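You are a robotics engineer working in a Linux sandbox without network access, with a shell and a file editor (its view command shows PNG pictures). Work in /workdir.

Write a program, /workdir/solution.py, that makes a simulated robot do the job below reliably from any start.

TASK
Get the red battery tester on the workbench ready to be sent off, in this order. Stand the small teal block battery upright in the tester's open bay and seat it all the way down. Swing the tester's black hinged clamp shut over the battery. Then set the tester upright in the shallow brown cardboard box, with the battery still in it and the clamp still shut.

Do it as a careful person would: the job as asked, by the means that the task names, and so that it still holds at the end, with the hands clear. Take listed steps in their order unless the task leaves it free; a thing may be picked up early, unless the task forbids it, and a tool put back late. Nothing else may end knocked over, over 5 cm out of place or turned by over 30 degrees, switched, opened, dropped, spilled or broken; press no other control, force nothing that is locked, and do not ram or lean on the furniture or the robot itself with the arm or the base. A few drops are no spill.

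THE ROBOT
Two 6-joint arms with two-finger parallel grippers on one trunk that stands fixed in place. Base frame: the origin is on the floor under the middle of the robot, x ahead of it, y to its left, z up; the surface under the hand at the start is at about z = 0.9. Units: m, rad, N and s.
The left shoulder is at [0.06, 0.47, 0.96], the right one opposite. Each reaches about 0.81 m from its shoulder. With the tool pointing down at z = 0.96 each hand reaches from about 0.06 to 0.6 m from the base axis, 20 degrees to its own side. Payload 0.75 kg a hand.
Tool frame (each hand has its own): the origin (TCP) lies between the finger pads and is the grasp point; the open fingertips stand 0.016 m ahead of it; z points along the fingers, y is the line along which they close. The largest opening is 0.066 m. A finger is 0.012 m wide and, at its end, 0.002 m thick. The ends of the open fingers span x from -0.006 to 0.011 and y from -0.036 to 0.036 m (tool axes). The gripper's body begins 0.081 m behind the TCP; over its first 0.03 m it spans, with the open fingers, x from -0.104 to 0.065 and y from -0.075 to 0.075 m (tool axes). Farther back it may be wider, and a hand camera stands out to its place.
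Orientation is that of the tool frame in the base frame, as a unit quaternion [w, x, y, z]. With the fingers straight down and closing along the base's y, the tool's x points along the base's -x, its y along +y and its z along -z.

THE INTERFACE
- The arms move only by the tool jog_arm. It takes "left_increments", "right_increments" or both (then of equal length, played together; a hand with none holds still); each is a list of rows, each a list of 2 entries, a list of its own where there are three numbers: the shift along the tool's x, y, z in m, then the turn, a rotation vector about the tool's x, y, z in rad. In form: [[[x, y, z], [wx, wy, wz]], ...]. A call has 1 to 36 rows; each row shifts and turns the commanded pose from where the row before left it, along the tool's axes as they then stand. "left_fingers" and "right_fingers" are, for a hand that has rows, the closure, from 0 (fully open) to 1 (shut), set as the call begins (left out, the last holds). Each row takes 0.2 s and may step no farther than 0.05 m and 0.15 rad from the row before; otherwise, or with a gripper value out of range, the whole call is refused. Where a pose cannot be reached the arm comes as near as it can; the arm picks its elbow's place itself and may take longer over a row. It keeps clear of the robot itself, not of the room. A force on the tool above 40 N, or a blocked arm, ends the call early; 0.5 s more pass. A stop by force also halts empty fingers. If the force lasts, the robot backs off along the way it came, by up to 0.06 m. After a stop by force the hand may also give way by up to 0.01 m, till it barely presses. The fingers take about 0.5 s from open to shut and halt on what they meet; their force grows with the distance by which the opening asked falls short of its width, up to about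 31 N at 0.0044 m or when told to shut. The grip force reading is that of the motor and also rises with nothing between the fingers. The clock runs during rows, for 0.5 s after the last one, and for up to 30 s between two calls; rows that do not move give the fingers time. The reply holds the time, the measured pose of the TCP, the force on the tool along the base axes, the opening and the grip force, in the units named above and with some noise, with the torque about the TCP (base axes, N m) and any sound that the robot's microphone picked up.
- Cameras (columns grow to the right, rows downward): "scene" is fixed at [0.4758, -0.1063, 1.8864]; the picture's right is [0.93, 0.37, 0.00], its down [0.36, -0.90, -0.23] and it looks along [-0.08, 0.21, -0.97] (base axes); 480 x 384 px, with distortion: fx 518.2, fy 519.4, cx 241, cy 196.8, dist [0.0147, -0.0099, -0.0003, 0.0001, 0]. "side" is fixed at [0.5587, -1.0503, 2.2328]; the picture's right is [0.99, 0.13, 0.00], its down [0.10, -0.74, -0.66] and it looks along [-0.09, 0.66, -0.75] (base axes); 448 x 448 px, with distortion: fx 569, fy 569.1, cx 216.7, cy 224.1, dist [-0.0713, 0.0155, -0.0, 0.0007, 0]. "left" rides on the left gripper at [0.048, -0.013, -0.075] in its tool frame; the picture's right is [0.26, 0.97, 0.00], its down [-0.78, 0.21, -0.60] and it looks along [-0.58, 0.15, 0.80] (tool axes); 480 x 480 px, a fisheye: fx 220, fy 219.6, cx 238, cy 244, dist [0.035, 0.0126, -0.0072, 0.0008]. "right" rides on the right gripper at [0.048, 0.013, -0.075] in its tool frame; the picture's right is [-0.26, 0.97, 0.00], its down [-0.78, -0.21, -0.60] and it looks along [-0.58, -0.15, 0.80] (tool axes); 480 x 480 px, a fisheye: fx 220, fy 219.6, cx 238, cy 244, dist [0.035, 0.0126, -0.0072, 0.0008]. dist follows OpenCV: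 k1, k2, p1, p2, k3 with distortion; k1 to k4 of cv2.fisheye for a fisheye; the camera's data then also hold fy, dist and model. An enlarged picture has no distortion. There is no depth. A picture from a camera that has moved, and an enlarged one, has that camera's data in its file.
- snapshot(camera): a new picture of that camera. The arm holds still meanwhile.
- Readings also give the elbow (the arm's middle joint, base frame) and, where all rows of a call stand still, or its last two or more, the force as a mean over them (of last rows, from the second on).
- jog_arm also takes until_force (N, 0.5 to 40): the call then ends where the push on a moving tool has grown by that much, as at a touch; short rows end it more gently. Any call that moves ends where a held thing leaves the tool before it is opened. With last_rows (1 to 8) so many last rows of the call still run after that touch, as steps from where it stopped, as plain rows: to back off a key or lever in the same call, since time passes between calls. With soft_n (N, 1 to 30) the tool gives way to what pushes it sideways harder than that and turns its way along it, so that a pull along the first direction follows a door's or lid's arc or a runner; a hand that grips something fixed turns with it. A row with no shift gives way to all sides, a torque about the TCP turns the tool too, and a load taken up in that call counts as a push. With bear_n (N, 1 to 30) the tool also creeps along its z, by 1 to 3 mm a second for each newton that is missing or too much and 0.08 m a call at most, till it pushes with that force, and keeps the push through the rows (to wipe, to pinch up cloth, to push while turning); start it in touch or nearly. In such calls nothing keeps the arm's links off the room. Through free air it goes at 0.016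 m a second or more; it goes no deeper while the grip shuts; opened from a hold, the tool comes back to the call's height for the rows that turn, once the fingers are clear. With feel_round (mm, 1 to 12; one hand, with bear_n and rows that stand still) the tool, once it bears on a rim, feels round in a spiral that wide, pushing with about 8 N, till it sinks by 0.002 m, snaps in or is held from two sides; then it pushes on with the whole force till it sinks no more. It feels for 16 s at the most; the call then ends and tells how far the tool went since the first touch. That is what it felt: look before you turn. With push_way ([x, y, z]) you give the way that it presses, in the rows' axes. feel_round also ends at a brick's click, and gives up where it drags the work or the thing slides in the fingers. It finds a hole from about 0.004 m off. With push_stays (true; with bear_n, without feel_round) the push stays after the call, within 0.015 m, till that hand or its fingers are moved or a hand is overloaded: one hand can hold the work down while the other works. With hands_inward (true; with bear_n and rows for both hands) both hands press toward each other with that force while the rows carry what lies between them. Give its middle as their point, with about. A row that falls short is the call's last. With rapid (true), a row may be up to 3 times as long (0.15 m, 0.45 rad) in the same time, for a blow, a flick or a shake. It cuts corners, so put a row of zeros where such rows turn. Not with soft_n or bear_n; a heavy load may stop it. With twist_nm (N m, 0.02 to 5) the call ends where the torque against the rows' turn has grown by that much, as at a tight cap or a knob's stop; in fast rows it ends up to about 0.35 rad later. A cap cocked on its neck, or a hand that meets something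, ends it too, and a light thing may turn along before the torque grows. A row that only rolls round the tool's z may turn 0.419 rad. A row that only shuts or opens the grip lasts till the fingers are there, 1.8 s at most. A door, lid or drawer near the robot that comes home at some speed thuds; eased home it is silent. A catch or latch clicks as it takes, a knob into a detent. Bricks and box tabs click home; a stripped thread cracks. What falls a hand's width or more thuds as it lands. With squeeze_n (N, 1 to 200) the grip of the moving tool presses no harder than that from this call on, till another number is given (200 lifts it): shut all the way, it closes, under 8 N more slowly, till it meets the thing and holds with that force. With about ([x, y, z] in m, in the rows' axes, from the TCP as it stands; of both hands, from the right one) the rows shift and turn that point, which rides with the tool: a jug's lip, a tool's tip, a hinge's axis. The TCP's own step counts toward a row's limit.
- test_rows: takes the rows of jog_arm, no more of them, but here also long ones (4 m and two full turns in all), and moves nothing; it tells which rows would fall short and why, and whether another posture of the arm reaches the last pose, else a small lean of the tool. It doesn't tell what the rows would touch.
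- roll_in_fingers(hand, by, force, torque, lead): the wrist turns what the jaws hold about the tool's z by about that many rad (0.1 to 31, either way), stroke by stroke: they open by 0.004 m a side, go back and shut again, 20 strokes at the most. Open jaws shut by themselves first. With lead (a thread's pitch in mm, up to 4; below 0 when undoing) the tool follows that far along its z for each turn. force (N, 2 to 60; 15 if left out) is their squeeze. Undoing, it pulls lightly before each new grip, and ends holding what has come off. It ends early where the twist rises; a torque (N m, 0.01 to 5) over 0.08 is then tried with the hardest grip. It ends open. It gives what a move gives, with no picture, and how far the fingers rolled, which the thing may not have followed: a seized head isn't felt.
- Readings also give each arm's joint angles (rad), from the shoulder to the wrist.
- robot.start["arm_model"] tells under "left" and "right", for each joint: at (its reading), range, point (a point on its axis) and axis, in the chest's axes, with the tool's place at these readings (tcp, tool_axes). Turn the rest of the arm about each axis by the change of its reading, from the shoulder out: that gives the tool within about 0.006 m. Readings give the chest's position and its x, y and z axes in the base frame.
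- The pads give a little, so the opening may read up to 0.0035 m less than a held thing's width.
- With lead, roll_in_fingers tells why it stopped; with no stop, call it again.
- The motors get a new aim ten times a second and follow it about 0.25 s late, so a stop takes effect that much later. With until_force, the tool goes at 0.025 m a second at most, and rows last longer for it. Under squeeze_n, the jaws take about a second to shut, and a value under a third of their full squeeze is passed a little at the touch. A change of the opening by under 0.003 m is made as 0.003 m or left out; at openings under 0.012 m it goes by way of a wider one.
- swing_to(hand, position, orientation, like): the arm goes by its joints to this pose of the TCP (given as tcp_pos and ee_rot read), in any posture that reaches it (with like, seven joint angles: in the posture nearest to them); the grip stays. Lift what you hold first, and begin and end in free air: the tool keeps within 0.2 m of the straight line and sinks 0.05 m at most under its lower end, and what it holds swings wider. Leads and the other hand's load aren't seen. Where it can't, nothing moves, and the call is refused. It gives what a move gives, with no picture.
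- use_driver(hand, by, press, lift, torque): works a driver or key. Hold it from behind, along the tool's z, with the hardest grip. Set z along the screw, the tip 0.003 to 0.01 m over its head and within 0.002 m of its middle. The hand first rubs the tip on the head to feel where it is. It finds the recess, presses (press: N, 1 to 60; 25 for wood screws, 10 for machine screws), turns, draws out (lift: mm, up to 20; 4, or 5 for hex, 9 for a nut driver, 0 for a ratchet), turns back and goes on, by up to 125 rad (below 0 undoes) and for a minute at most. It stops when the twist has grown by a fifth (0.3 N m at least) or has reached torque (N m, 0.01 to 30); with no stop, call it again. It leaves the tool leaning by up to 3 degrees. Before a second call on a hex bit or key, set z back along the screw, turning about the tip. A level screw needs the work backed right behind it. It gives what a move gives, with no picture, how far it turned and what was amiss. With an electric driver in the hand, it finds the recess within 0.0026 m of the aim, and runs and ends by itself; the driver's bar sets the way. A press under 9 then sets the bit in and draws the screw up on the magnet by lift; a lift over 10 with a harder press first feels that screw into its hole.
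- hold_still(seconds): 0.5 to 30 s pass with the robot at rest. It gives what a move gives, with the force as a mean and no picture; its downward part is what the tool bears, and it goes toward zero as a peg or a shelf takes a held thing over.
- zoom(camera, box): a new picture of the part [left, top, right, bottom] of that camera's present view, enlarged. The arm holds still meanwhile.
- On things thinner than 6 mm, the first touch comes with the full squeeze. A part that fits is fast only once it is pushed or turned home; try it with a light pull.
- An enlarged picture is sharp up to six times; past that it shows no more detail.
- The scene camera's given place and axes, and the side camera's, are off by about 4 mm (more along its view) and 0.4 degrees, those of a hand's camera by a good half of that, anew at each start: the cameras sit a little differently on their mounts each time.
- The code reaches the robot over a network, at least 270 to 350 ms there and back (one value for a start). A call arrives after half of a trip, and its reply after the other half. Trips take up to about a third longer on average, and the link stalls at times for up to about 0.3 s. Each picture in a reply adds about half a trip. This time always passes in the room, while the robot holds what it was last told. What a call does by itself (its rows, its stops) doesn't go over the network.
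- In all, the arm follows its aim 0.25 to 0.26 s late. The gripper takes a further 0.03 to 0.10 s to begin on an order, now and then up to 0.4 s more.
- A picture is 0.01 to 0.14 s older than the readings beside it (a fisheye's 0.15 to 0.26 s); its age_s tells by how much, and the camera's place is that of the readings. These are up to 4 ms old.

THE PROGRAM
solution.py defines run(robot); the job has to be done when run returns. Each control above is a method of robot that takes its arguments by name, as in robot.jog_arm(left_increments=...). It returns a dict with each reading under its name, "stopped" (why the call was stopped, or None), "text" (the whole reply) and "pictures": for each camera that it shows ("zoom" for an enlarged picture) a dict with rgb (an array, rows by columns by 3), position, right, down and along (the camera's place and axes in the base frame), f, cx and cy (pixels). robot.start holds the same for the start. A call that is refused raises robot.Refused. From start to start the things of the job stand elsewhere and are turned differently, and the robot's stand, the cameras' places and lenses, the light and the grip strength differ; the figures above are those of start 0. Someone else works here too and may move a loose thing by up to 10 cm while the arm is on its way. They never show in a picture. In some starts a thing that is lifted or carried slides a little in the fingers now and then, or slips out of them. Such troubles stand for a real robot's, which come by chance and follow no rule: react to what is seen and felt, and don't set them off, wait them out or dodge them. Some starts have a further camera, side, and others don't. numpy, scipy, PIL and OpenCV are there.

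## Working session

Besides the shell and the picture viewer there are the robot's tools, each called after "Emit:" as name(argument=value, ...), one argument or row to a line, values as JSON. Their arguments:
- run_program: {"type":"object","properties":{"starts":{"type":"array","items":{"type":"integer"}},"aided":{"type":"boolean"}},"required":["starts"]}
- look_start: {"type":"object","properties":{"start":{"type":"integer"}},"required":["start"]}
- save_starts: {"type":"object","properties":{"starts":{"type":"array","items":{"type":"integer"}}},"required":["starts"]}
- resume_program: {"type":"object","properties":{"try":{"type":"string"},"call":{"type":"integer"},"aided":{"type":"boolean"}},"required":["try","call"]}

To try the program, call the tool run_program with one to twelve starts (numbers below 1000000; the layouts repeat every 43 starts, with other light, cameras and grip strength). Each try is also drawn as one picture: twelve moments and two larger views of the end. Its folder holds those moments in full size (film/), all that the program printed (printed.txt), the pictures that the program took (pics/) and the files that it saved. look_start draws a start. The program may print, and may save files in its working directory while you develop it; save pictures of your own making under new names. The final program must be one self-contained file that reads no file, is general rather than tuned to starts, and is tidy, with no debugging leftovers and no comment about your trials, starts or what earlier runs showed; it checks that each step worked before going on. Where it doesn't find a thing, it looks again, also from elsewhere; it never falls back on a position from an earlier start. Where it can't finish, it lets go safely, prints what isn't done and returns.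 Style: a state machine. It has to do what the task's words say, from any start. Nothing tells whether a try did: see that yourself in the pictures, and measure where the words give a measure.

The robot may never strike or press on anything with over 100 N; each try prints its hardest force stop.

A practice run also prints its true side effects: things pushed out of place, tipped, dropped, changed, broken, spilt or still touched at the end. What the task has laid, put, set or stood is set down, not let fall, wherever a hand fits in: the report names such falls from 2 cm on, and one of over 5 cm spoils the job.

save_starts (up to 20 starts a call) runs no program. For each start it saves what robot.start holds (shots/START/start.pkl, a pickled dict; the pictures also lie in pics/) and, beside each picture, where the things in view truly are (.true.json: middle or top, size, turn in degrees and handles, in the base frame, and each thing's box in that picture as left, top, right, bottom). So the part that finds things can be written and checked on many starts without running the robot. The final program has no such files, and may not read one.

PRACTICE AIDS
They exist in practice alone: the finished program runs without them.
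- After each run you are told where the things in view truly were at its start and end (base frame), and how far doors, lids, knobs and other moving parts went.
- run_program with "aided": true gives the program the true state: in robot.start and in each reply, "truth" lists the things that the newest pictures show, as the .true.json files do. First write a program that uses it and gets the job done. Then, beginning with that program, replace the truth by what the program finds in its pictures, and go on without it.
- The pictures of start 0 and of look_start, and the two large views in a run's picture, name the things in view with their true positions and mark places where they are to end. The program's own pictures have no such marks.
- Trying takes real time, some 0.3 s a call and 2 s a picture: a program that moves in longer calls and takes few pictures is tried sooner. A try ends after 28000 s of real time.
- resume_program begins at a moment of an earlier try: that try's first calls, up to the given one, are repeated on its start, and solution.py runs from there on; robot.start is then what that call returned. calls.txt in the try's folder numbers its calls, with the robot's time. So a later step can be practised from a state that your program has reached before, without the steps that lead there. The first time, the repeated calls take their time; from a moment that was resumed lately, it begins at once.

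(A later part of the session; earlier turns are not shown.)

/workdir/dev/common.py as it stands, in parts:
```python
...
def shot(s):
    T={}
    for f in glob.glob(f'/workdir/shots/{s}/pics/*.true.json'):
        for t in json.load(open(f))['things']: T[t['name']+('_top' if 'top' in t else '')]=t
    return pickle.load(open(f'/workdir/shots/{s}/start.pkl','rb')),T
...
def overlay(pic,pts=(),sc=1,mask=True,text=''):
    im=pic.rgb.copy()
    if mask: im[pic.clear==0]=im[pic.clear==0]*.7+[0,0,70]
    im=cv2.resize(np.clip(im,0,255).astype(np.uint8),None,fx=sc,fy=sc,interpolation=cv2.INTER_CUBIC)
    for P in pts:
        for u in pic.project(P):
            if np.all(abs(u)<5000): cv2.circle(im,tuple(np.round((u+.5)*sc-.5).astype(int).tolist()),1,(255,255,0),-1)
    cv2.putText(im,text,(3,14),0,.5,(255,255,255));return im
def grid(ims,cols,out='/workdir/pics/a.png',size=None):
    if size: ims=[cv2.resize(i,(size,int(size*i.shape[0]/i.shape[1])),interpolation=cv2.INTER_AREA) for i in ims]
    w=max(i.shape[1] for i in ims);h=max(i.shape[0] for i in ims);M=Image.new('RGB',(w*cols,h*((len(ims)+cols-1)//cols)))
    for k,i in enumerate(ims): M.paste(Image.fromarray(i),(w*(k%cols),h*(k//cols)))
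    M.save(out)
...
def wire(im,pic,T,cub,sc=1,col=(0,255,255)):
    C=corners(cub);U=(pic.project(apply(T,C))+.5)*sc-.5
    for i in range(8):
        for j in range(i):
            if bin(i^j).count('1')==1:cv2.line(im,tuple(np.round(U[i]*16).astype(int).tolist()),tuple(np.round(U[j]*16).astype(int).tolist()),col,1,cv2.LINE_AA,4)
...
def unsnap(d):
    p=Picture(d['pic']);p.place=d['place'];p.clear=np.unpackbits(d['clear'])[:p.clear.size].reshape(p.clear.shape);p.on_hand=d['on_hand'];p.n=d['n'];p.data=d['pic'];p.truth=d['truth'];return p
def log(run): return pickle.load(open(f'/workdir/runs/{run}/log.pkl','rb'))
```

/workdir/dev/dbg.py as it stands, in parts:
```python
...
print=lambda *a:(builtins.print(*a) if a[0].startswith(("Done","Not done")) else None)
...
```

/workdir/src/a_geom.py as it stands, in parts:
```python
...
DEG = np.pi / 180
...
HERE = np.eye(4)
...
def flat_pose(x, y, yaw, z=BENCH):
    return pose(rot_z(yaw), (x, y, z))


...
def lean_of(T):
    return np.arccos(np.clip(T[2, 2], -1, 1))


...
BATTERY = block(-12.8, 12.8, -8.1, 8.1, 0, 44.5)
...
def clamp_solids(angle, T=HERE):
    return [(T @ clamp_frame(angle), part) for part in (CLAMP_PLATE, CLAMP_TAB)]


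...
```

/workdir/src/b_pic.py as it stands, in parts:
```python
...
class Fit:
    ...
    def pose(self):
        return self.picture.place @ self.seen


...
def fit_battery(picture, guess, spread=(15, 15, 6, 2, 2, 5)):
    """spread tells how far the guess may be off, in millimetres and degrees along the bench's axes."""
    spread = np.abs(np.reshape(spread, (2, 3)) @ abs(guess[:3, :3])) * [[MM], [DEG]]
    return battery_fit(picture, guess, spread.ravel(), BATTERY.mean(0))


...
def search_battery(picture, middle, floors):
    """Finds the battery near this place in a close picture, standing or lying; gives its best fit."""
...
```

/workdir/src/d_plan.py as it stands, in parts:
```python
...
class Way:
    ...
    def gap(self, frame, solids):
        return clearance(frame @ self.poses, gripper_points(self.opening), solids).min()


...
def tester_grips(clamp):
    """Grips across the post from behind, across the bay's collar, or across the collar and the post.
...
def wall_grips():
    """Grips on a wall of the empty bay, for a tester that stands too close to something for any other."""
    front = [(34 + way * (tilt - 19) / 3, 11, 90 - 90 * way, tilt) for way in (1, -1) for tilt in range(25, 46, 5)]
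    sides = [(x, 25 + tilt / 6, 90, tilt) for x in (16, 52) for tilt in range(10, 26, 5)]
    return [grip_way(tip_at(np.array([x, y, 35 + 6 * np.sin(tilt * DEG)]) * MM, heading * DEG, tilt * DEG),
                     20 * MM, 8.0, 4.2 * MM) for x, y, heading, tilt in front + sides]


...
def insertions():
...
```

View /workdir/pics/a.png

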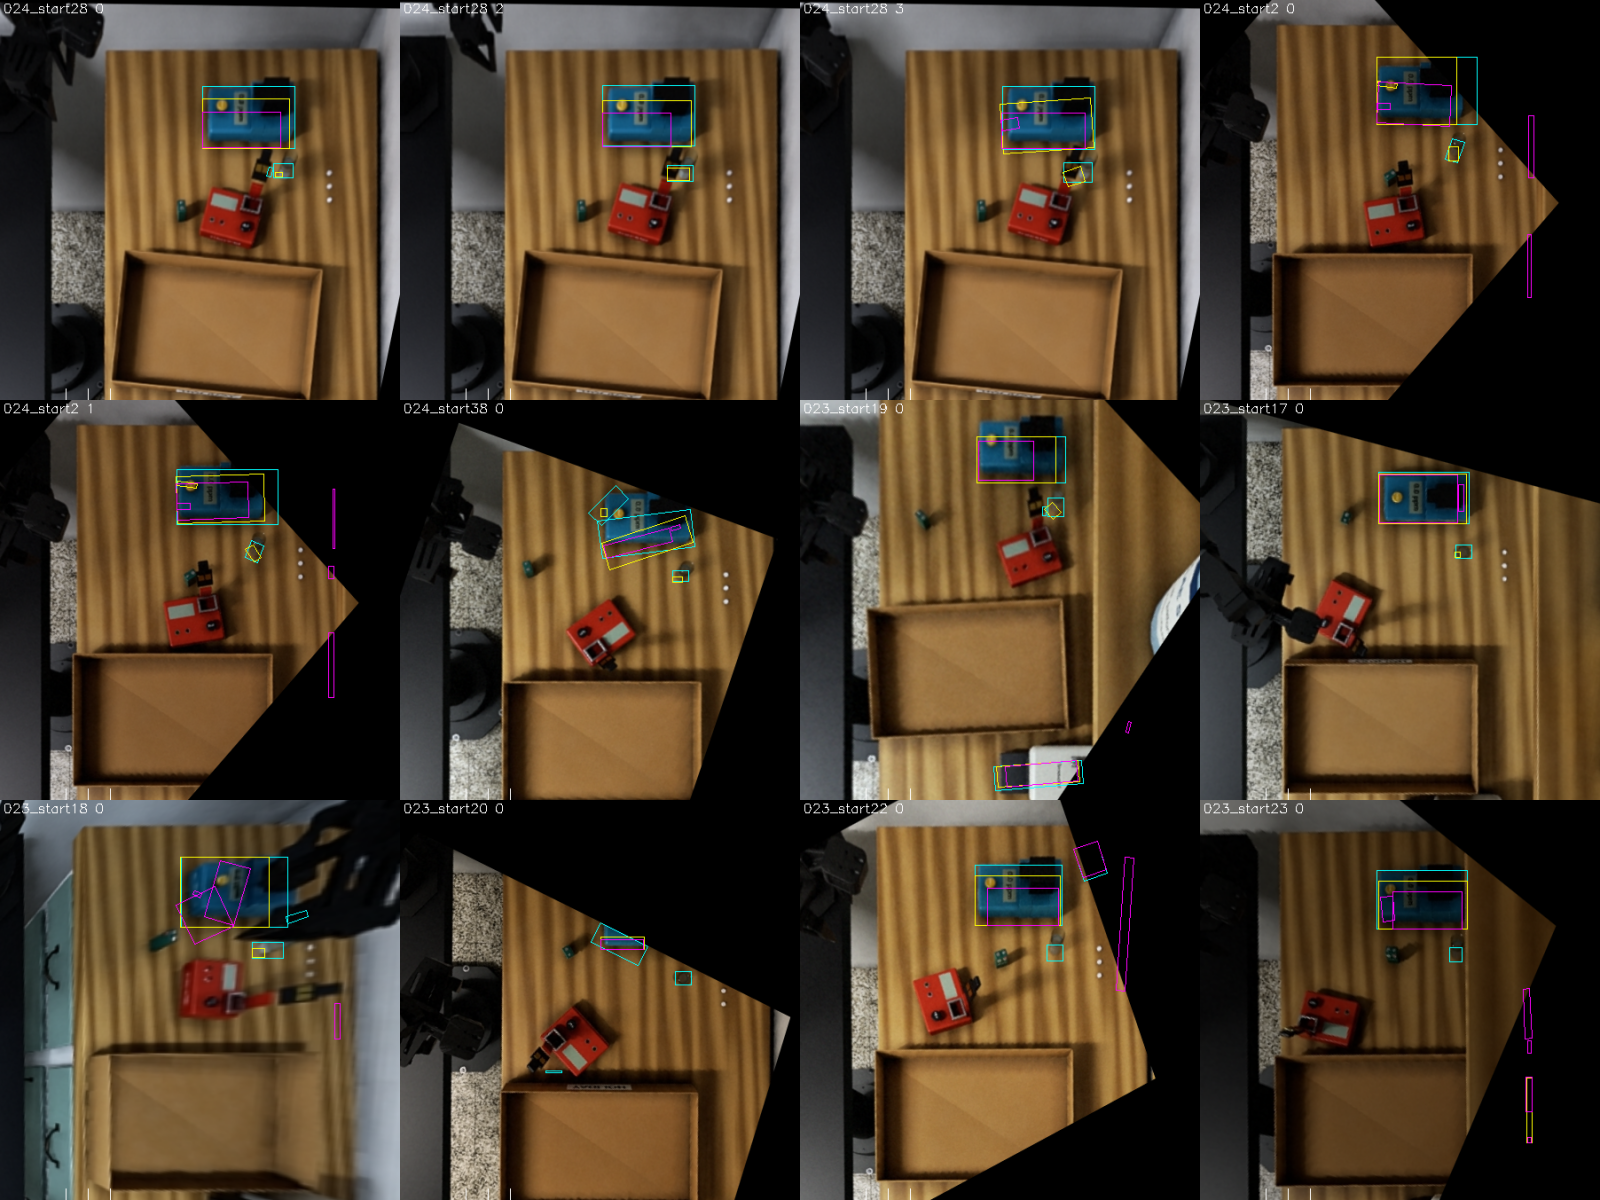

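```bash
cd /workdir/dev; cat > v23.py <<'E'
from common import *
ims=[]
for a in sys.argv[1:]:
    run,n=a.split(':');d=[d for k,d in log(run) if k=='find_obstacles'][int(n)];ps=[unsnap(q) for q in d['ps']]
    for p in (ps+[None]*6)[:5]:
        ims.append(overlay(p) if p else np.zeros((480,480,3),np.uint8))
grid(ims,5,size=320)
E
python3 v23.py 023_start20:0 024_start38:0 023_start19:0; python3 - <<'E'
from common import *
for s in (20,38,19):
    try:
        T=shot(s)[1]
        for k,t in T.items():print(s,k,t.get('centre') or t.get('top'),t.get('size'),t.get('yaw'))
    except Exception as e:print(e)
E
```

```text
20 block battery [0.481, 0.285, 0.924] [0.026, 0.017, 0.048] -60.0
20 battery tester bay_top [0.455, 0.096, 0.93] [0.024, 0.032] 43.0
20 battery tester contact clamp [0.425, 0.068, 1.016] None None
20 battery tester [0.496, 0.088, 0.939] [0.12, 0.1, 0.079] 133.0
20 ornament box_top [0.55, -0.15, 0.904] [0.414, 0.274] -180.0
20 battery tester test button [0.489, 0.128, 0.938] None None
20 ornament box [0.55, -0.15, 0.93] [0.42, 0.28, 0.06] -180.0
20 pool water tester read button [0.587, 0.35, 0.943] None None
38 block battery [0.391, 0.236, 0.924] [0.026, 0.017, 0.048] 105.0
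38 battery tester bay_top [0.536, 0.057, 0.93] [0.024, 0.032] 126.0
38 battery tester contact clamp [0.56, 0.024, 1.016] None None
38 battery tester [0.549, 0.097, 0.939] [0.12, 0.1, 0.079] -144.0
38 ornament box_top [0.55, -0.15, 0.904] [0.414, 0.274] -180.0
38 battery tester test button [0.509, 0.095, 0.938] None None
38 ornament box [0.55, -0.15, 0.93] [0.42, 0.28, 0.06] -180.0
38 pool water tester read button [0.587, 0.35, 0.943] None None
19 block battery [0.385, 0.337, 0.924] [0.026, 0.017, 0.048] 133.0
19 battery tester bay_top [0.643, 0.294, 0.93] [0.024, 0.032] -71.0
19 battery tester contact clamp [0.63, 0.332, 1.016] None None
19 battery tester [0.619, 0.259, 0.939] [0.12, 0.1, 0.079] 19.0
19 ornament box_top [0.487, 0.004, 0.904] [0.414, 0.274] -177.0
19 empty can [0.4, -0.4, 0.961] [0.066, 0.066, 0.122] -90.0
19 pool water tester read button [0.537, 0.5, 0.943] None None
19 ornament box [0.487, 0.004, 0.93] [0.42, 0.28, 0.06] -177.0
19 battery tester test button [0.658, 0.249, 0.938] None None
19 pool water tester light cap [0.637, 0.5, 0.973] None None
```

View /workdir/pics/a.png

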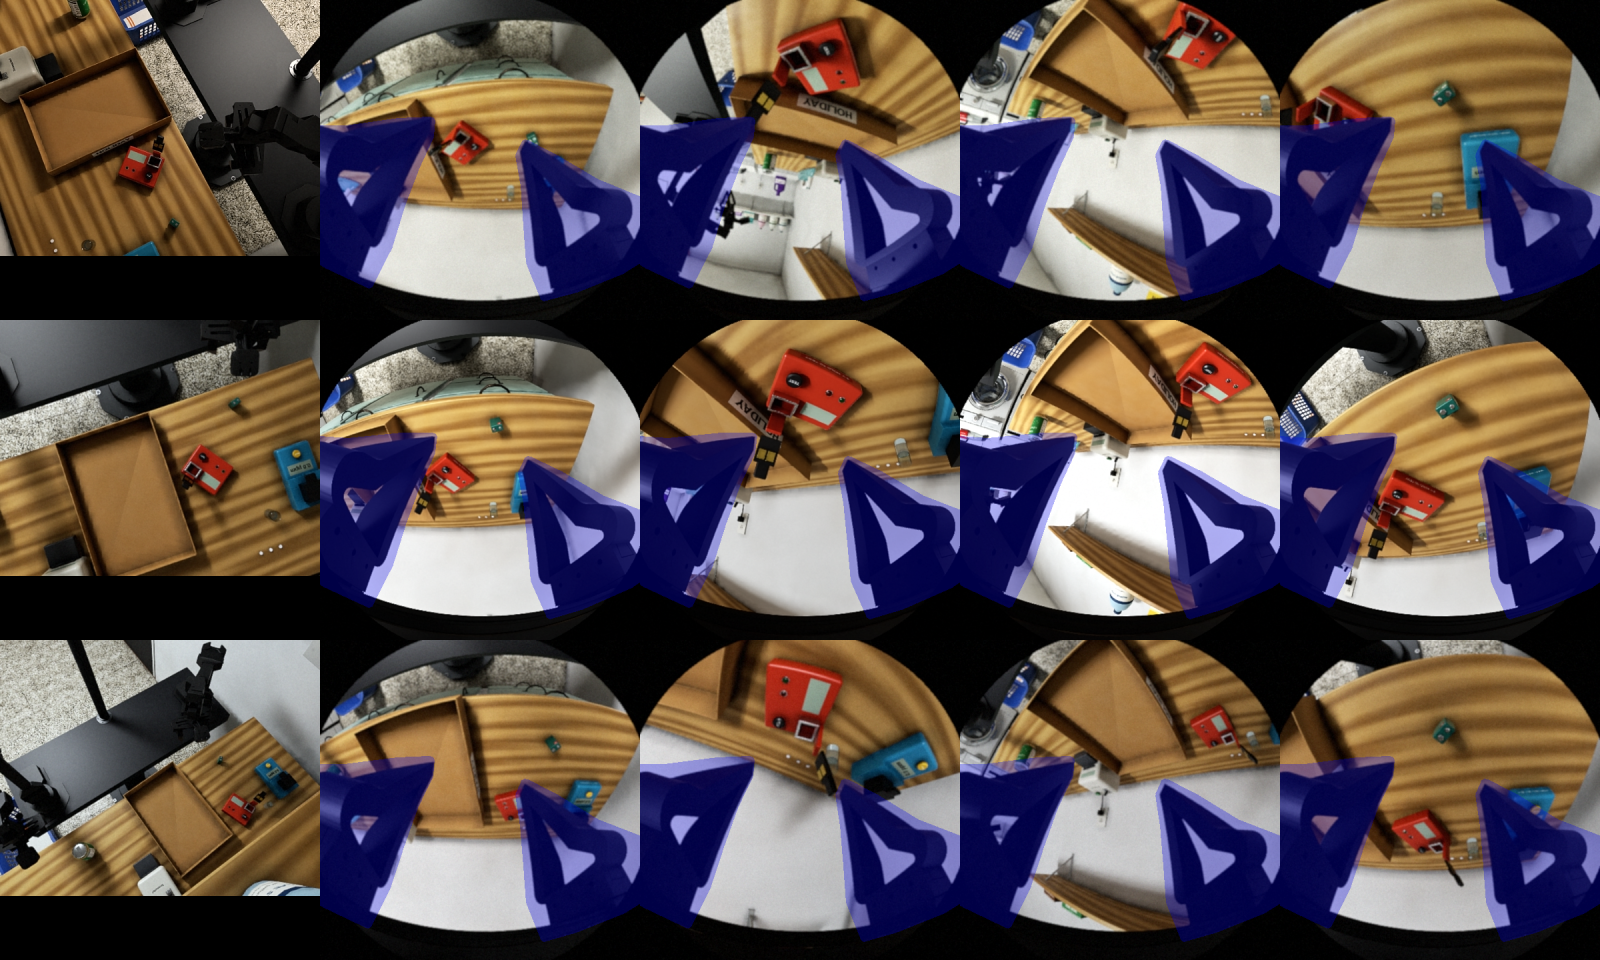

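```bash
cd /workdir; grep -n "^==\|!!!" runs/024_start28/dbg.txt | cut -c1-170 | head -60; awk '/== OPEN_CLAMP/{f=1} f{print; n++} n>26{exit}' runs/024_start28/dbg.txt | cut -c1-200
```

```text
1:== CLEAR_RIGHT_ARM TNone BNone cl115 loadedFalse dq[0 0 0 0 0 0] off[0 0 0]
2:== SURVEY TNone BNone cl115 loadedFalse dq[0 0 0 0 0 0] off[0 0 0]
20:== DECIDE T(618,119,0.0 y-14 l0.0) B(507,134,0.0 y96 l0.0) cl115 loadedFalse dq[-0 -0 -0 2 -1 1] off[2 1 -0]
21:== SHIFT T(618,119,0.0 y-14 l0.0) B(507,134,0.0 y96 l0.0) cl115 loadedFalse dq[-0 -0 -0 2 -1 1] off[2 1 -0]
40:!!! the arm stopped short (stopped in row 5 (left hand): the held thing left the tool; the commanded pose is now the measured one)
41:== LET_GO T(619,119,0.0 y-15 l0.0) B(507,134,0.0 y96 l0.0) cl115 loadedFalse dq[-1 0 -1 3 -1 1] off[1 0 -0]
44:== SURVEY T(619,119,0.0 y-15 l0.0) B(507,134,0.0 y96 l0.0) cl115 loadedFalse dq[-1 0 -1 3 -1 1] off[1 0 -0]
64:== DECIDE T(637,128,0.0 y-16 l0.0) B(508,133,0.0 y96 l0.0) cl115 loadedFalse dq[-1 0 -0 3 -1 0] off[1 -0 -0]
65:!!! the tester is hard to get at
66:== LET_GO T(637,128,0.0 y-16 l0.0) B(508,133,0.0 y96 l0.0) cl115 loadedFalse dq[-1 0 -0 3 -1 0] off[1 -0 -0]
67:== SURVEY T(637,128,0.0 y-16 l0.0) B(508,133,0.0 y96 l0.0) cl115 loadedFalse dq[-1 0 -0 3 -1 0] off[1 -0 -0]
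87:== DECIDE T(637,128,0.0 y-16 l0.0) B(507,134,0.0 y96 l0.0) cl115 loadedFalse dq[-1 -0 0 3 -2 -0] off[1 -2 -0]
88:== SHIFT T(637,128,0.0 y-16 l0.0) B(507,134,0.0 y96 l0.0) cl115 loadedFalse dq[-1 -0 0 3 -2 -0] off[1 -2 -0]
107:!!! the arm stopped short (stopped in row 7 (left hand): the held thing left the tool; the commanded pose is now the measured one)
108:== LET_GO T(637,128,0.0 y-17 l0.0) B(507,134,0.0 y96 l0.0) cl115 loadedFalse dq[-1 -0 0 3 -2 -0] off[2 -1 0]
115:== SURVEY T(637,128,0.0 y-17 l0.0) B(507,134,0.0 y96 l0.0) cl115 loadedFalse dq[-1 -0 0 3 -2 -0] off[2 -1 0]
135:== DECIDE T(645,113,0.0 y-5 l0.0) B(507,133,0.0 y96 l0.0) cl0 loadedFalse dq[-1 -0 0 3 -2 -0] off[2 -2 0]
136:== SHIFT T(645,113,0.0 y-5 l0.0) B(507,133,0.0 y96 l0.0) cl0 loadedFalse dq[-1 -0 0 3 -2 -0] off[2 -2 0]
155:!!! the arm stopped short (stopped in row 5 (left hand): the held thing left the tool; the commanded pose is now the measured one)
156:== LET_GO T(646,112,0.0 y-5 l0.0) B(507,133,0.0 y96 l0.0) cl0 loadedFalse dq[-1 -0 0 3 -2 -0] off[2 -2 -0]
158:== SURVEY T(646,112,0.0 y-5 l0.0) B(507,133,0.0 y96 l0.0) cl0 loadedFalse dq[-1 -0 0 3 -2 -0] off[2 -2 -0]
178:== DECIDE T(640,119,0.0 y3 l0.0) B(506,143,18.8 y104 l17.9) cl0 loadedFalse dq[-1 -0 0 3 -2 -0] off[2 -2 0]
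179:== OPEN_CLAMP T(640,119,0.0 y3 l0.0) B(506,143,18.8 y104 l17.9) cl0 loadedFalse dq[-1 -0 0 3 -2 -0] off[2 -2 0]
180:!!! no way to do the step from here
181:== LET_GO T(640,119,0.0 y3 l0.0) B(506,143,18.8 y104 l17.9) cl0 loadedFalse dq[-1 -0 0 3 -2 -0] off[2 -2 0]
182:== SURVEY T(640,119,0.0 y3 l0.0) B(506,143,18.8 y104 l17.9) cl0 loadedFalse dq[-1 -0 0 3 -2 -0] off[2 -2 0]
202:== DECIDE T(640,119,0.0 y2 l0.0) B(509,133,0.0 y97 l0.0) cl0 loadedFalse dq[-1 -0 0 3 -2 -0] off[2 -2 0]
203:== SHIFT T(640,119,0.0 y2 l0.0) B(509,133,0.0 y97 l0.0) cl0 loadedFalse dq[-1 -0 0 3 -2 -0] off[2 -2 0]
235:== INSPECT T(460,239,0.0 y-60 l0.0) B(509,133,0.0 y97 l0.0) cl0 loadedFalse dq[-1 -1 1 3 -2 -0] off[2 -3 -0]
242:== DECIDE T(462,239,0.0 y-60 l0.0) B(509,133,0.0 y97 l0.0) cl0 loadedFalse dq[-1 -0 0 4 -2 -1] off[1 -3 -0]
243:== OPEN_CLAMP T(462,239,0.0 y-60 l0.0) B(509,133,0.0 y97 l0.0) cl0 loadedFalse dq[-1 -0 0 4 -2 -1] off[1 -3 -0]
254:== INSPECT T(461,239,0.0 y-60 l0.0) B(509,133,0.0 y97 l0.0) cl115 loadedFalse dq[-1 -0 0 4 -2 -1] off[1 -3 -0]
261:== DECIDE T(474,245,0.0 y-60 l0.0) B(509,133,0.0 y97 l0.0) cl96 loadedFalse dq[-1 -0 0 3 -2 -1] off[-0 -2 -0]
262:== SHIFT T(474,245,0.0 y-60 l0.0) B(509,133,0.0 y97 l0.0) cl96 loadedFalse dq[-1 -0 0 3 -2 -1] off[-0 -2 -0]
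275:!!! the arm stopped short (stopped in row 2 (left hand): the force on the tool passed its limit at 40 N (the readings are from after the stop); the commanded pose is 
276:== LET_GO T(473,246,0.0 y-60 l0.0) B(509,133,0.0 y97 l0.0) cl96 loadedFalse dq[-1 -0 0 3 -2 -1] off[-0 -3 1]
278:== SURVEY T(473,246,0.0 y-60 l0.0) B(509,133,0.0 y97 l0.0) cl96 loadedFalse dq[-1 -0 0 3 -2 -1] off[-0 -3 1]
298:== DECIDE T(474,247,0.0 y-60 l0.0) B(509,132,0.0 y95 l0.0) cl90 loadedFalse dq[-1 -0 0 3 -2 -1] off[-0 -2 -0]
299:== SHIFT T(474,247,0.0 y-60 l0.0) B(509,132,0.0 y95 l0.0) cl90 loadedFalse dq[-1 -0 0 3 -2 -1] off[-0 -2 -0]
328:== DECIDE T(474,247,0.0 y-60 l0.0) B(420,130,0.0 y121 l0.0) cl90 loadedFalse dq[-1 -0 0 3 -2 -1] off[-0 -2 -3]
329:== TAKE_BATTERY T(474,247,0.0 y-60 l0.0) B(420,130,0.0 y121 l0.0) cl90 loadedFalse dq[-1 -0 0 3 -2 -1] off[-0 -2 -3]
343:== SEAT_BATTERY T(474,247,0.0 y-60 l0.0) B(420,129,0.0 y120 l0.0) cl90 loadedFalse dq[-1 -0 0 3 -2 -1] off[-0 -2 1]
371:== INSPECT T(475,247,0.0 y-60 l0.0) BNone cl90 loadedTrue dq[-1 -0 0 3 -2 -1] off[-0 -2 -0]
379:== DECIDE T(475,247,0.0 y-60 l0.0) BNone cl90 loadedTrue dq[-1 -0 0 3 -2 -1] off[0 -1 -0]
380:== SHIFT T(475,247,0.0 y-60 l0.0) BNone cl90 loadedTrue dq[-1 -0 0 3 -2 -1] off[0 -1 -0]
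412:== INSPECT T(445,187,0.0 y0 l0.0) BNone cl90 loadedTrue dq[-1 -0 0 3 -2 -1] off[0 -1 0]
420:== DECIDE T(446,187,0.0 y0 l0.0) BNone cl90 loadedTrue dq[-1 -0 0 3 -2 -1] off[0 -1 0]
421:== SHUT_CLAMP T(446,187,0.0 y0 l0.0) BNone cl90 loadedTrue dq[-1 -0 0 3 -2 -1] off[0 -1 0]
430:== INSPECT T(444,185,0.0 y1 l0.0) BNone cl0 loadedTrue dq[-1 -0 0 3 -2 -1] off[0 -1 -1]
437:== DECIDE T(446,188,0.0 y0 l0.0) BNone cl0 loadedTrue dq[-1 -0 0 3 -2 -1] off[0 -1 0]
438:== TAKE_TESTER T(446,188,0.0 y0 l0.0) BNone cl0 loadedTrue dq[-1 -0 0 3 -2 -1] off[0 -1 0]
454:== BOX_TESTER T(445,186,0.0 y-0 l0.0) BNone cl0 loadedTrue dq[-1 -0 0 3 -2 -1] off[1 -1 0]
475:== INSPECT T(496,-85,4.0 y74 l0.0) BNone cl0 loadedTrue dq[-1 -0 0 3 -2 -1] off[1 -1 0]
482:== DECIDE T(495,-86,4.0 y73 l0.0) BNone cl0 loadedTrue dq[-1 -0 0 3 -2 -1] off[1 -1 1]
483:== WITHDRAW T(495,-86,4.0 y73 l0.0) BNone cl0 loadedTrue dq[-1 -0 0 3 -2 -1] off[1 -1 1]
== OPEN_CLAMP T(640,119,0.0 y3 l0.0) B(506,143,18.8 y104 l17.9) cl0 loadedFalse dq[-1 -0 0 3 -2 -0] off[2 -2 0]
!!! no way to do the step from here
== LET_GO T(640,119,0.0 y3 l0.0) B(506,143,18.8 y104 l17.9) cl0 loadedFalse dq[-1 -0 0 3 -2 -0] off[2 -2 0]
== SURVEY T(640,119,0.0 y3 l0.0) B(506,143,18.8 y104 l17.9) cl0 loadedFalse dq[-1 -0 0 3 -2 -0] off[2 -2 0]
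   .119 t229 n9 p[246 147 278] e[2 -2 -2] q[3 15]6 s72 F22 op66/0 t[632 121 39]3/0 a[501 135 24]95/0 cl-0  
   search_tester #120 0.86 0.86 325 (640,119,0.8 y2 l0.2)
   search_tester #121 0.33 0.33 115 (643,228,0.2 y-129 l0.1)
   search_tester #122 0.85 0.85 349 (637,121,0.1 y2 l0.4)
   .123 t236 n14 p[581 151 186] e[-1 -1 -3] q[4 20]3 s28 F26 op66/0 t[632 121 39]3/0 a[501 135 24]95/0 cl-0  
   refit_tester #124 0.87 0.87 359 (640,119,0.1 y2 l0.3)
   clamp_angle 2 0.83
   fit_tester #124 0.90 0.90 407 (640,119,-0.0 y3 l0.1)
   clamp_angle 2 0.82
   fit_tester #124 0.90 0.90 407 (640,119,-0.0 y3 l0.1)
   search_box (580,-124,0.0 y174 l0.0) 0.40
   .126 t243 n12 p[340 9 262] e[1 0 4] q[33 10]7 s79 F7 op66/0 t[632 121 39]3/0 a[501 135 24]95/0 cl-0  
   search_box (580,-124,0.0 y174 l0.0) 0.45
   .128 t248 n10 p[493 153 151] e[-0 -0 -4] q[4 18]5 s57 F26 op66/0 t[632 121 39]3/0 a[501 135 24]95/0 cl-0  
   search_battery #129 0.98 0.90 47 (510,133,0.4 y97 l0.7)
   marked_way_round (510,133,0.4 y97 l0.7) 1.11
   find_obstacles [738 229 23 16 42] [662 358 68 104 42] [574 502 40 256 42] [330 -58 44 12 66] [730 224 13 8 54] [658 348 58 100 66] [574 502 40 256 66] [325 -41 29 9 90] [654 338 48 96 90] [568 366 
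   .131 t254 n16 p[693 232 113] e[-0 4 6] q[1 13]10 s42 F9 op66/0 t[632 121 39]3/0 a[501 135 24]95/0 cl-0  
   find_obstacles [739 230 22 16 42] [662 358 68 104 42] [574 502 40 256 42] [330 -58 44 12 66] [730 224 13 8 54] [658 348 58 100 66] [574 502 40 256 66] [325 -41 29 9 90] [654 338 48 96 90] [568 366 
== DECIDE T(640,119,0.0 y2 l0.0) B(509,133,0.0 y97 l0.0) cl0 loadedFalse dq[-1 -0 0 3 -2 -0] off[2 -2 0]
== SHIFT T(640,119,0.0 y2 l0.0) B(509,133,0.0 y97 l0.0) cl0 loadedFalse dq[-1 -0 0 3 -2 -0] off[2 -2 0]
 take tester h-0t50
   .133 t259 n11 p[623 146 77] e[0 -1 -7] q[7 -3]14 s58 F9 op53/0 t[632 121 39]3/0 a[501 135 24]95/0 cl-0  
```

```bash
cd /workdir; sed -n '22,43p;160,177p;243,254p' runs/024_start28/dbg.txt | cut -c1-190
```

```text
 take tester h-0t45W
   .13 t28 n8 p[619 131 86] e[-1 1 -2] q[-5 7]14 s59 F23 op20/0 t[611 123 39]-15/0 a[501 135 24]95/0 cl115  
   refit_tester #14 0.84 0.84 289 (617,116,0.9 y-15 l0.6)
   .15 t30 n5 p[638 124 68] e[-1 -2 0] q[-4 7]8 s49 F25 op20/0 t[611 123 39]-15/0 a[501 135 24]95/0 cl115  
   .16 t31 n1 p[640 125 68] e[1 -0 0] q[2 4]4 s49 F24 op20/0 t[611 123 39]-15/0 a[501 135 24]95/0 cl115  
   refit_tester #17 0.80 0.80 218 (619,119,-0.6 y-15 l0.1)
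   .18 t34 n5 p[653 121 52] e[-1 0 -1] q[-7 15]7 s40 F29 op20/0 t[611 123 39]-15/0 a[501 135 24]95/0 cl115  
   .19 t36 n8 p[654 122 52] e[0 0 -0] q[-0 2]2 s39 F24 op4/33 t[612 124 40]-15/0 a[501 135 24]95/0 cl115  
   best_fit #20 0.71 0.71 106 (619,120,0.6 y-14 l0.6)
   tip in load [42.5 10.5 38.7] turn [-0 0 0]
   .21 t40 n4 p[653 122 58] e[-1 1 -10] q[45 5]13 s35 F14 op4/33 t[611 125 46]-15/1 a[501 135 24]95/0 cl115  
   .22 t41 n3 p[655 123 63] e[1 2 -5] q[54 0]13 s34 F10 op4/33 t[613 126 50]-15/0 a[501 135 24]95/0 cl115  
   .23 t42 n1 p[654 120 68] e[-0 -1 1] q[54 -17]15 s35 F36 op4/33 t[612 123 56]-15/0 a[501 135 24]95/0 cl115  
   best_fit #24 0.72 0.72 111 (619,118,16.3 y-15 l0.3)
   tip in load [42.2 10.3 38.6] turn [-0 0 0]
 put (438,239,0.0 y15 l0.0)
   .25 t45 n7 p[632 134 140] e[4 -2 -5] q[63 4]20 s39 F5 op0/25 t[629 131 39]-17/0 a[501 135 24]95/0 cl111 stopped in row 5 (left hand): the held thing left the tool; the commanded pose is n
   .26 t46 n0 p[631 135 134] e[3 -1 -11] q[11 -10]21 s37 F29 op0/26 t[629 131 39]-17/0 a[501 135 24]95/0 cl111  
!!! the arm stopped short (stopped in row 5 (left hand): the held thing left the tool; the commanded pose is now the measured one)
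== LET_GO T(619,119,0.0 y-15 l0.0) B(507,134,0.0 y96 l0.0) cl115 loadedFalse dq[-1 0 -1 3 -1 1] off[1 0 -0]
   .27 t48 n4 p[631 135 134] e[3 -1 -11] q[10 11]6 s37 F28 op20/0 t[629 131 39]-17/0 a[501 135 24]95/0 cl111  
   .28 t51 n8 p[600 142 170] e[3 -1 -10] q[48 -5]2 s47 F23 op20/0 t[629 131 39]-17/0 a[501 135 24]95/0 cl111  
   search_tester #106 0.86 0.86 325 (640,118,0.8 y2 l0.2)
   search_tester #107 0.37 0.37 130 (645,229,0.2 y-127 l0.2)
   search_tester #108 0.82 0.82 239 (646,116,-17.4 y3 l0.6)
   .109 t209 n11 p[583 151 179] e[-0 -1 -9] q[4 21]5 s29 F28 op66/0 t[632 121 39]3/0 a[501 135 24]95/0 cl-0  
   refit_tester #110 0.88 0.88 364 (637,119,-1.1 y3 l0.9)
   clamp_angle 2 0.82
   fit_tester #110 0.91 0.91 410 (637,119,-1.3 y3 l0.8)
   clamp_angle 2 0.81
   fit_tester #110 0.91 0.91 410 (637,119,-1.3 y3 l0.8)
   search_box (580,-124,0.0 y174 l0.0) 0.34
   .112 t215 n10 p[399 83 263] e[0 1 5] q[36 -5]12 s119 F20 op66/0 t[632 121 39]3/0 a[501 135 24]95/0 cl-0  
   search_box (580,-124,0.0 y174 l0.0) 0.37
   .114 t220 n9 p[492 190 142] e[1 -0 -2] q[1 18]10 s104 F18 op66/0 t[632 121 39]3/0 a[501 135 24]95/0 cl-0  
   search_battery #115 0.91 0.72 68 (506,143,18.8 y104 l17.9)
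   marked_way_round (506,143,18.8 y104 l17.9) 0.41
   find_obstacles [452 130 412 134 42] [738 228 20 16 42] [662 354 104 64 42] [764 516 26 66 42] [444 130 412 126 66] [729 224 13 8 54] [658 348 100 58 66] [770 516 26 60 66] [438 130 120 41
   .117 t225 n8 p[394 150 194] e[-0 1 3] q[30 0]8 s202 F16 op66/0 t[632 121 39]3/0 a[501 135 24]95/0 cl-0  
   find_obstacles [452 130 412 134 42] [738 228 20 16 42] [662 354 104 64 42] [764 516 26 66 42] [444 130 412 126 66] [726 224 10 8 54] [658 348 100 58 66] [770 516 26 60 66] [438 130 120 41
== OPEN_CLAMP T(462,239,0.0 y-60 l0.0) B(509,133,0.0 y97 l0.0) cl0 loadedFalse dq[-1 -0 0 4 -2 -1] off[1 -3 -0]
 choose h90t45
   .159 t306 n14 p[443 187 121] e[0 -2 -7] q[6 14]4 s122 F19 op44/0 t[453 242 39]-60/0 a[501 135 24]95/0 cl-0  
   refit_tester #160 0.80 0.80 358 (461,240,0.1 y-60 l0.4)
   .161 t309 n5 p[459 197 108] e[-0 -1 -0] q[7 -4]10 s127 F8 op44/0 t[453 242 39]-60/0 a[501 135 24]95/0 cl-0  
   refit_tester #162 0.76 0.76 315 (461,239,0.2 y-60 l0.1)
   .163 t313 n5 p[472 207 93] e[-1 0 0] q[1 4]10 s132 F9 op44/0 t[453 242 39]-60/0 a[501 135 24]95/0 cl-0  
   .164 t317 n8 p[473 207 91] e[0 1 -2] q[6 7]4 s133 F4 op20/3 t[453 243 39]-60/0 a[501 135 24]95/0 cl-0  
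   .165 t322 n21 p[530 240 148] e[-2 -0 1] q[1 26]9 s92 F21 op20/3 t[466 249 39]-60/0 a[501 135 24]95/0 cl92  
   .166 t324 n4 p[531 240 148] e[-1 -1 1] q[4 19]6 s91 F20 op44/0 t[466 249 39]-60/0 a[501 135 24]95/0 cl92  
   .167 t326 n8 p[501 224 193] e[0 2 -1] q[37 25]8 s79 F10 op44/0 t[466 249 39]-60/0 a[501 135 24]95/0 cl92  
== INSPECT T(461,239,0.0 y-60 l0.0) B(509,133,0.0 y97 l0.0) cl115 loadedFalse dq[-1 -0 0 4 -2 -1] off[1 -3 -0]
```

```bash
cd /workdir/dev; cat > v24.py <<'E'
from common import *
d=[d for k,d in log('024_start28') if k=='search_battery' and d['p']['n']==115][0]
p=unsnap(d['p']);mid,floors=d['args'];print(mid,floors)
ims=[]
f=search_battery(p,mid,floors);print(f.worth,f.pose[:3,3],lean_of(f.pose)/DEG)
g=fit_battery(p,flat_pose(.507,.134,96*DEG));print(g.worth,g.share,g.pose[:3,3],lean_of(g.pose)/DEG)
for h in (f,g):
    im=overlay(p);wire(im,p,h.seen,BATTERY);ims.append(im)
im=overlay(p);im[p.teal]=255;ims.append(im)
grid(ims,3,size=400)
W=insertions()
for c in (85,90,100,115):print(c,[round(w.gap(HERE,clamp_solids(c*DEG))*1e3) for w in W])
for c in (0,40,70,85,90,100,115):print(c,len(tester_grips(c*DEG)),[round(w.gap(HERE,clamp_solids(c*DEG))*1e3) for w in wall_grips()])
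E
python3 v24.py; grep -n "!!!" -B14 ../runs/024_start2/dbg.txt | cut -c1-190 | head -60
```

```text
[0.505 0.131] [np.float64(0.0)]
0.9145508416817094 [0.5059 0.143  0.9188] 17.883811166056947
0.9312318223045101 0.7634408602150538 [0.5064 0.1372 0.9058] 0.295231131302531
85 [12, 17, 19, 19, 19, 19, 19, 19, -1, -1, -1, -1, -1, -1, -1, -1, -1, -1]
90 [14, 19, 19, 19, 19, 19, 19, 19, -3, -3, -1, 0, 0, -3, -3, -1, 0, 0]
100 [18, 19, 19, 19, 19, 19, 19, 20, -1, -1, -1, -1, -1, -1, -1, -1, -1, -1]
115 [18, 20, 20, 20, 20, 20, 20, 20, 0, 2, 2, 2, 1, 0, 2, 2, 2, 1]
0 36 [-4, -4, -4, -3, -2, -4, -4, -4, -3, -2, -3, -3, -3, -3, -3, -3, -3, -3]
40 39 [-1, -1, 0, -1, -1, -1, -1, 0, -1, -1, -3, -3, -2, -3, -3, -3, -2, -3]
70 32 [-1, -1, -1, 0, 0, -1, -1, -1, 0, 0, -4, -1, 3, 7, -4, -1, 3, 7]
85 29 [-1, 0, 0, 1, 3, -1, 0, 0, 1, 3, 0, 0, 8, 17, 0, 0, 8, 17]
90 28 [1, 1, 2, 3, 4, 1, 1, 2, 3, 4, -3, 5, 14, 20, -3, 5, 14, 20]
100 25 [5, 6, 7, 6, 6, 5, 6, 7, 6, 6, 6, 13, 18, 21, 6, 13, 18, 21]
115 22 [5, 8, 8, 7, 7, 5, 8, 8, 7, 7, 11, 15, 19, 22, 11, 15, 19, 22]
74-   fit_held_battery #48 0.90 0.56 47 (531,209,0.5 y-145 l0.2)
75-   tip in load [0.4 0.7 17.5] turn [0 0 0]
76-   .49 t100 n4 p[528 212 47] e[-1 0 -2] q[34 14]7 s112 F10 op25/31 t[395 193 39]19/0 a[536 209 38]-144/0 cl115  
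77-   fit_held_battery #50 0.91 0.61 51 (530,209,13.4 y-145 l0.1)
78-   tip in load [0.4 0.6 17.9] turn [0 0 0]
79-== SEAT_BATTERY T(388,270,0.0 y15 l0.0) B(530,210,0.0 y-145 l0.0) cl115 loadedFalse dq[1 -0 0 -3 1 -2] off[-3 -2 -1]
80-   .51 t102 n5 p[496 230 86] e[0 0 2] q[28 1]8 s132 F20 op25/31 t[395 193 39]19/0 a[505 227 77]-144/0 cl115  
81-   fit_held_battery #52 0.92 0.63 53 (499,227,52.2 y-144 l0.6)
82-   tip in load [0.4 0.6 17.9] turn [0 0 0]
83-   .53 t109 n26 p[425 271 113] e[1 0 2] q[-8 12]7 s72 F23 op25/31 t[389 194 39]25/0 a[430 273 104]15/1 cl115  
84-   fit_held_battery #54 0.89 0.55 46 (424,274,79.8 y15 l0.4)
85-   tip in load [0.5 0.9 17.8] turn [0 0 -0]
86-   refit_tester #55 0.23 0.23 54 (381,271,-0.6 y23 l5.3)
87-   search_tester #55 0.09 0.11 33 (390,296,-7.4 y-158 l3.3)
88:!!! the tester is not seen standing where it was
```

View /workdir/pics/a.png

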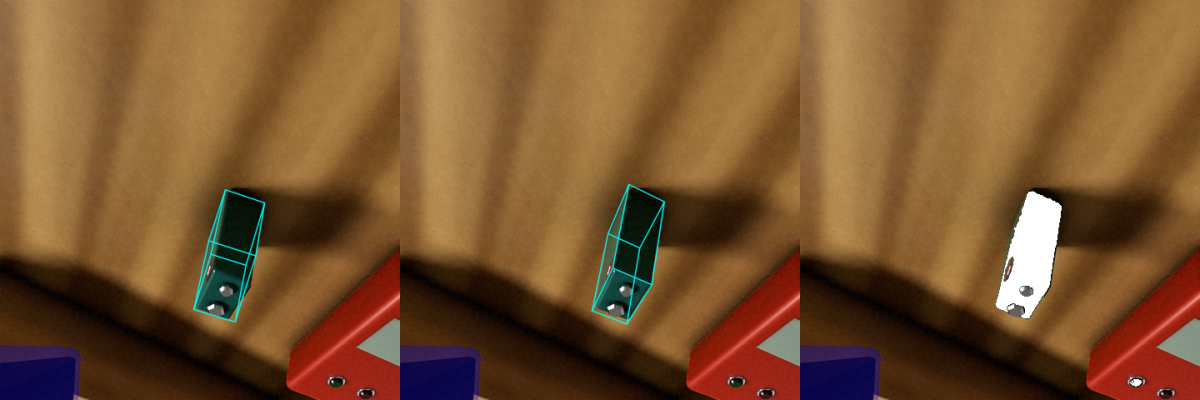

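```bash
cd /workdir; cat > dev/j1.py <<'E'
import re,glob,sys,numpy as np
for f in sorted(glob.glob('/workdir/runs/0[12]*/dbg.txt')):
    if f.split('/')[-2]<(sys.argv[1] if sys.argv[1:] else '015'):continue
    last=None;state='';held=False;out=[]
    for l in open(f):
        if l.startswith('=='):state=l.split()[1]
        m=re.search(r'^   \.(\d+) .*p\[(.*?)\].* op(\d+)/(\d+) t\[(.*?)\](-?\d+)/(\d+)',l)
        if not m:continue
        t=np.array(m[5].split(),float);y=float(m[6]);h=int(m[4])>15 and state in('SHIFT','TAKE_TESTER','BOX_TESTER','LET_GO')
        if last is not None and not h and not held:
            d=np.linalg.norm(t[:2]-last[0][:2]);a=abs((y-last[1]+180)%360-180)
            if d>5 or a>3 or int(m[7])>3:out.append(f"{state}.{m[1]}:{d:.0f}mm/{a:.0f}/{m[7]}")
        last=(t,y);held=h
    if out:print(f.split('/')[-2],*out[:8])
E
python3 dev/j1.py
```

```text
019_start1 LET_GO.183:43mm/1/3 SURVEY.184:208mm/46/16 LET_GO.188:0mm/0/15 SURVEY.189:79mm/15/16 LET_GO.193:1mm/0/15 SURVEY.194:144mm/26/15 LET_GO.198:1mm/0/15 SURVEY.199:65mm/11/15
019_start9 SHIFT.37:16mm/1/0 BOX_TESTER.295:11mm/0/0
020_start1 TAKE_BATTERY.42:80mm/9/0
020_start9 SHIFT.18:79mm/6/0 SURVEY.134:18mm/1/0
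023_start19 SHIFT.15:63mm/4/0 SEAT_BATTERY.64:6mm/1/0
023_start20 SHIFT.16:91mm/1/0
023_start25 SURVEY.15:78mm/8/0
024_start2 TAKE_BATTERY.42:75mm/3/0 SEAT_BATTERY.53:6mm/6/0
024_start28 OPEN_CLAMP.165:14mm/0/0 SHIFT.176:9mm/0/11 SHIFT.177:0mm/0/11 SHIFT.178:1mm/0/11 SHIFT.179:0mm/0/11 SHIFT.180:0mm/0/9 LET_GO.181:7mm/0/0
024_start38 SURVEY.14:93mm/8/0
```

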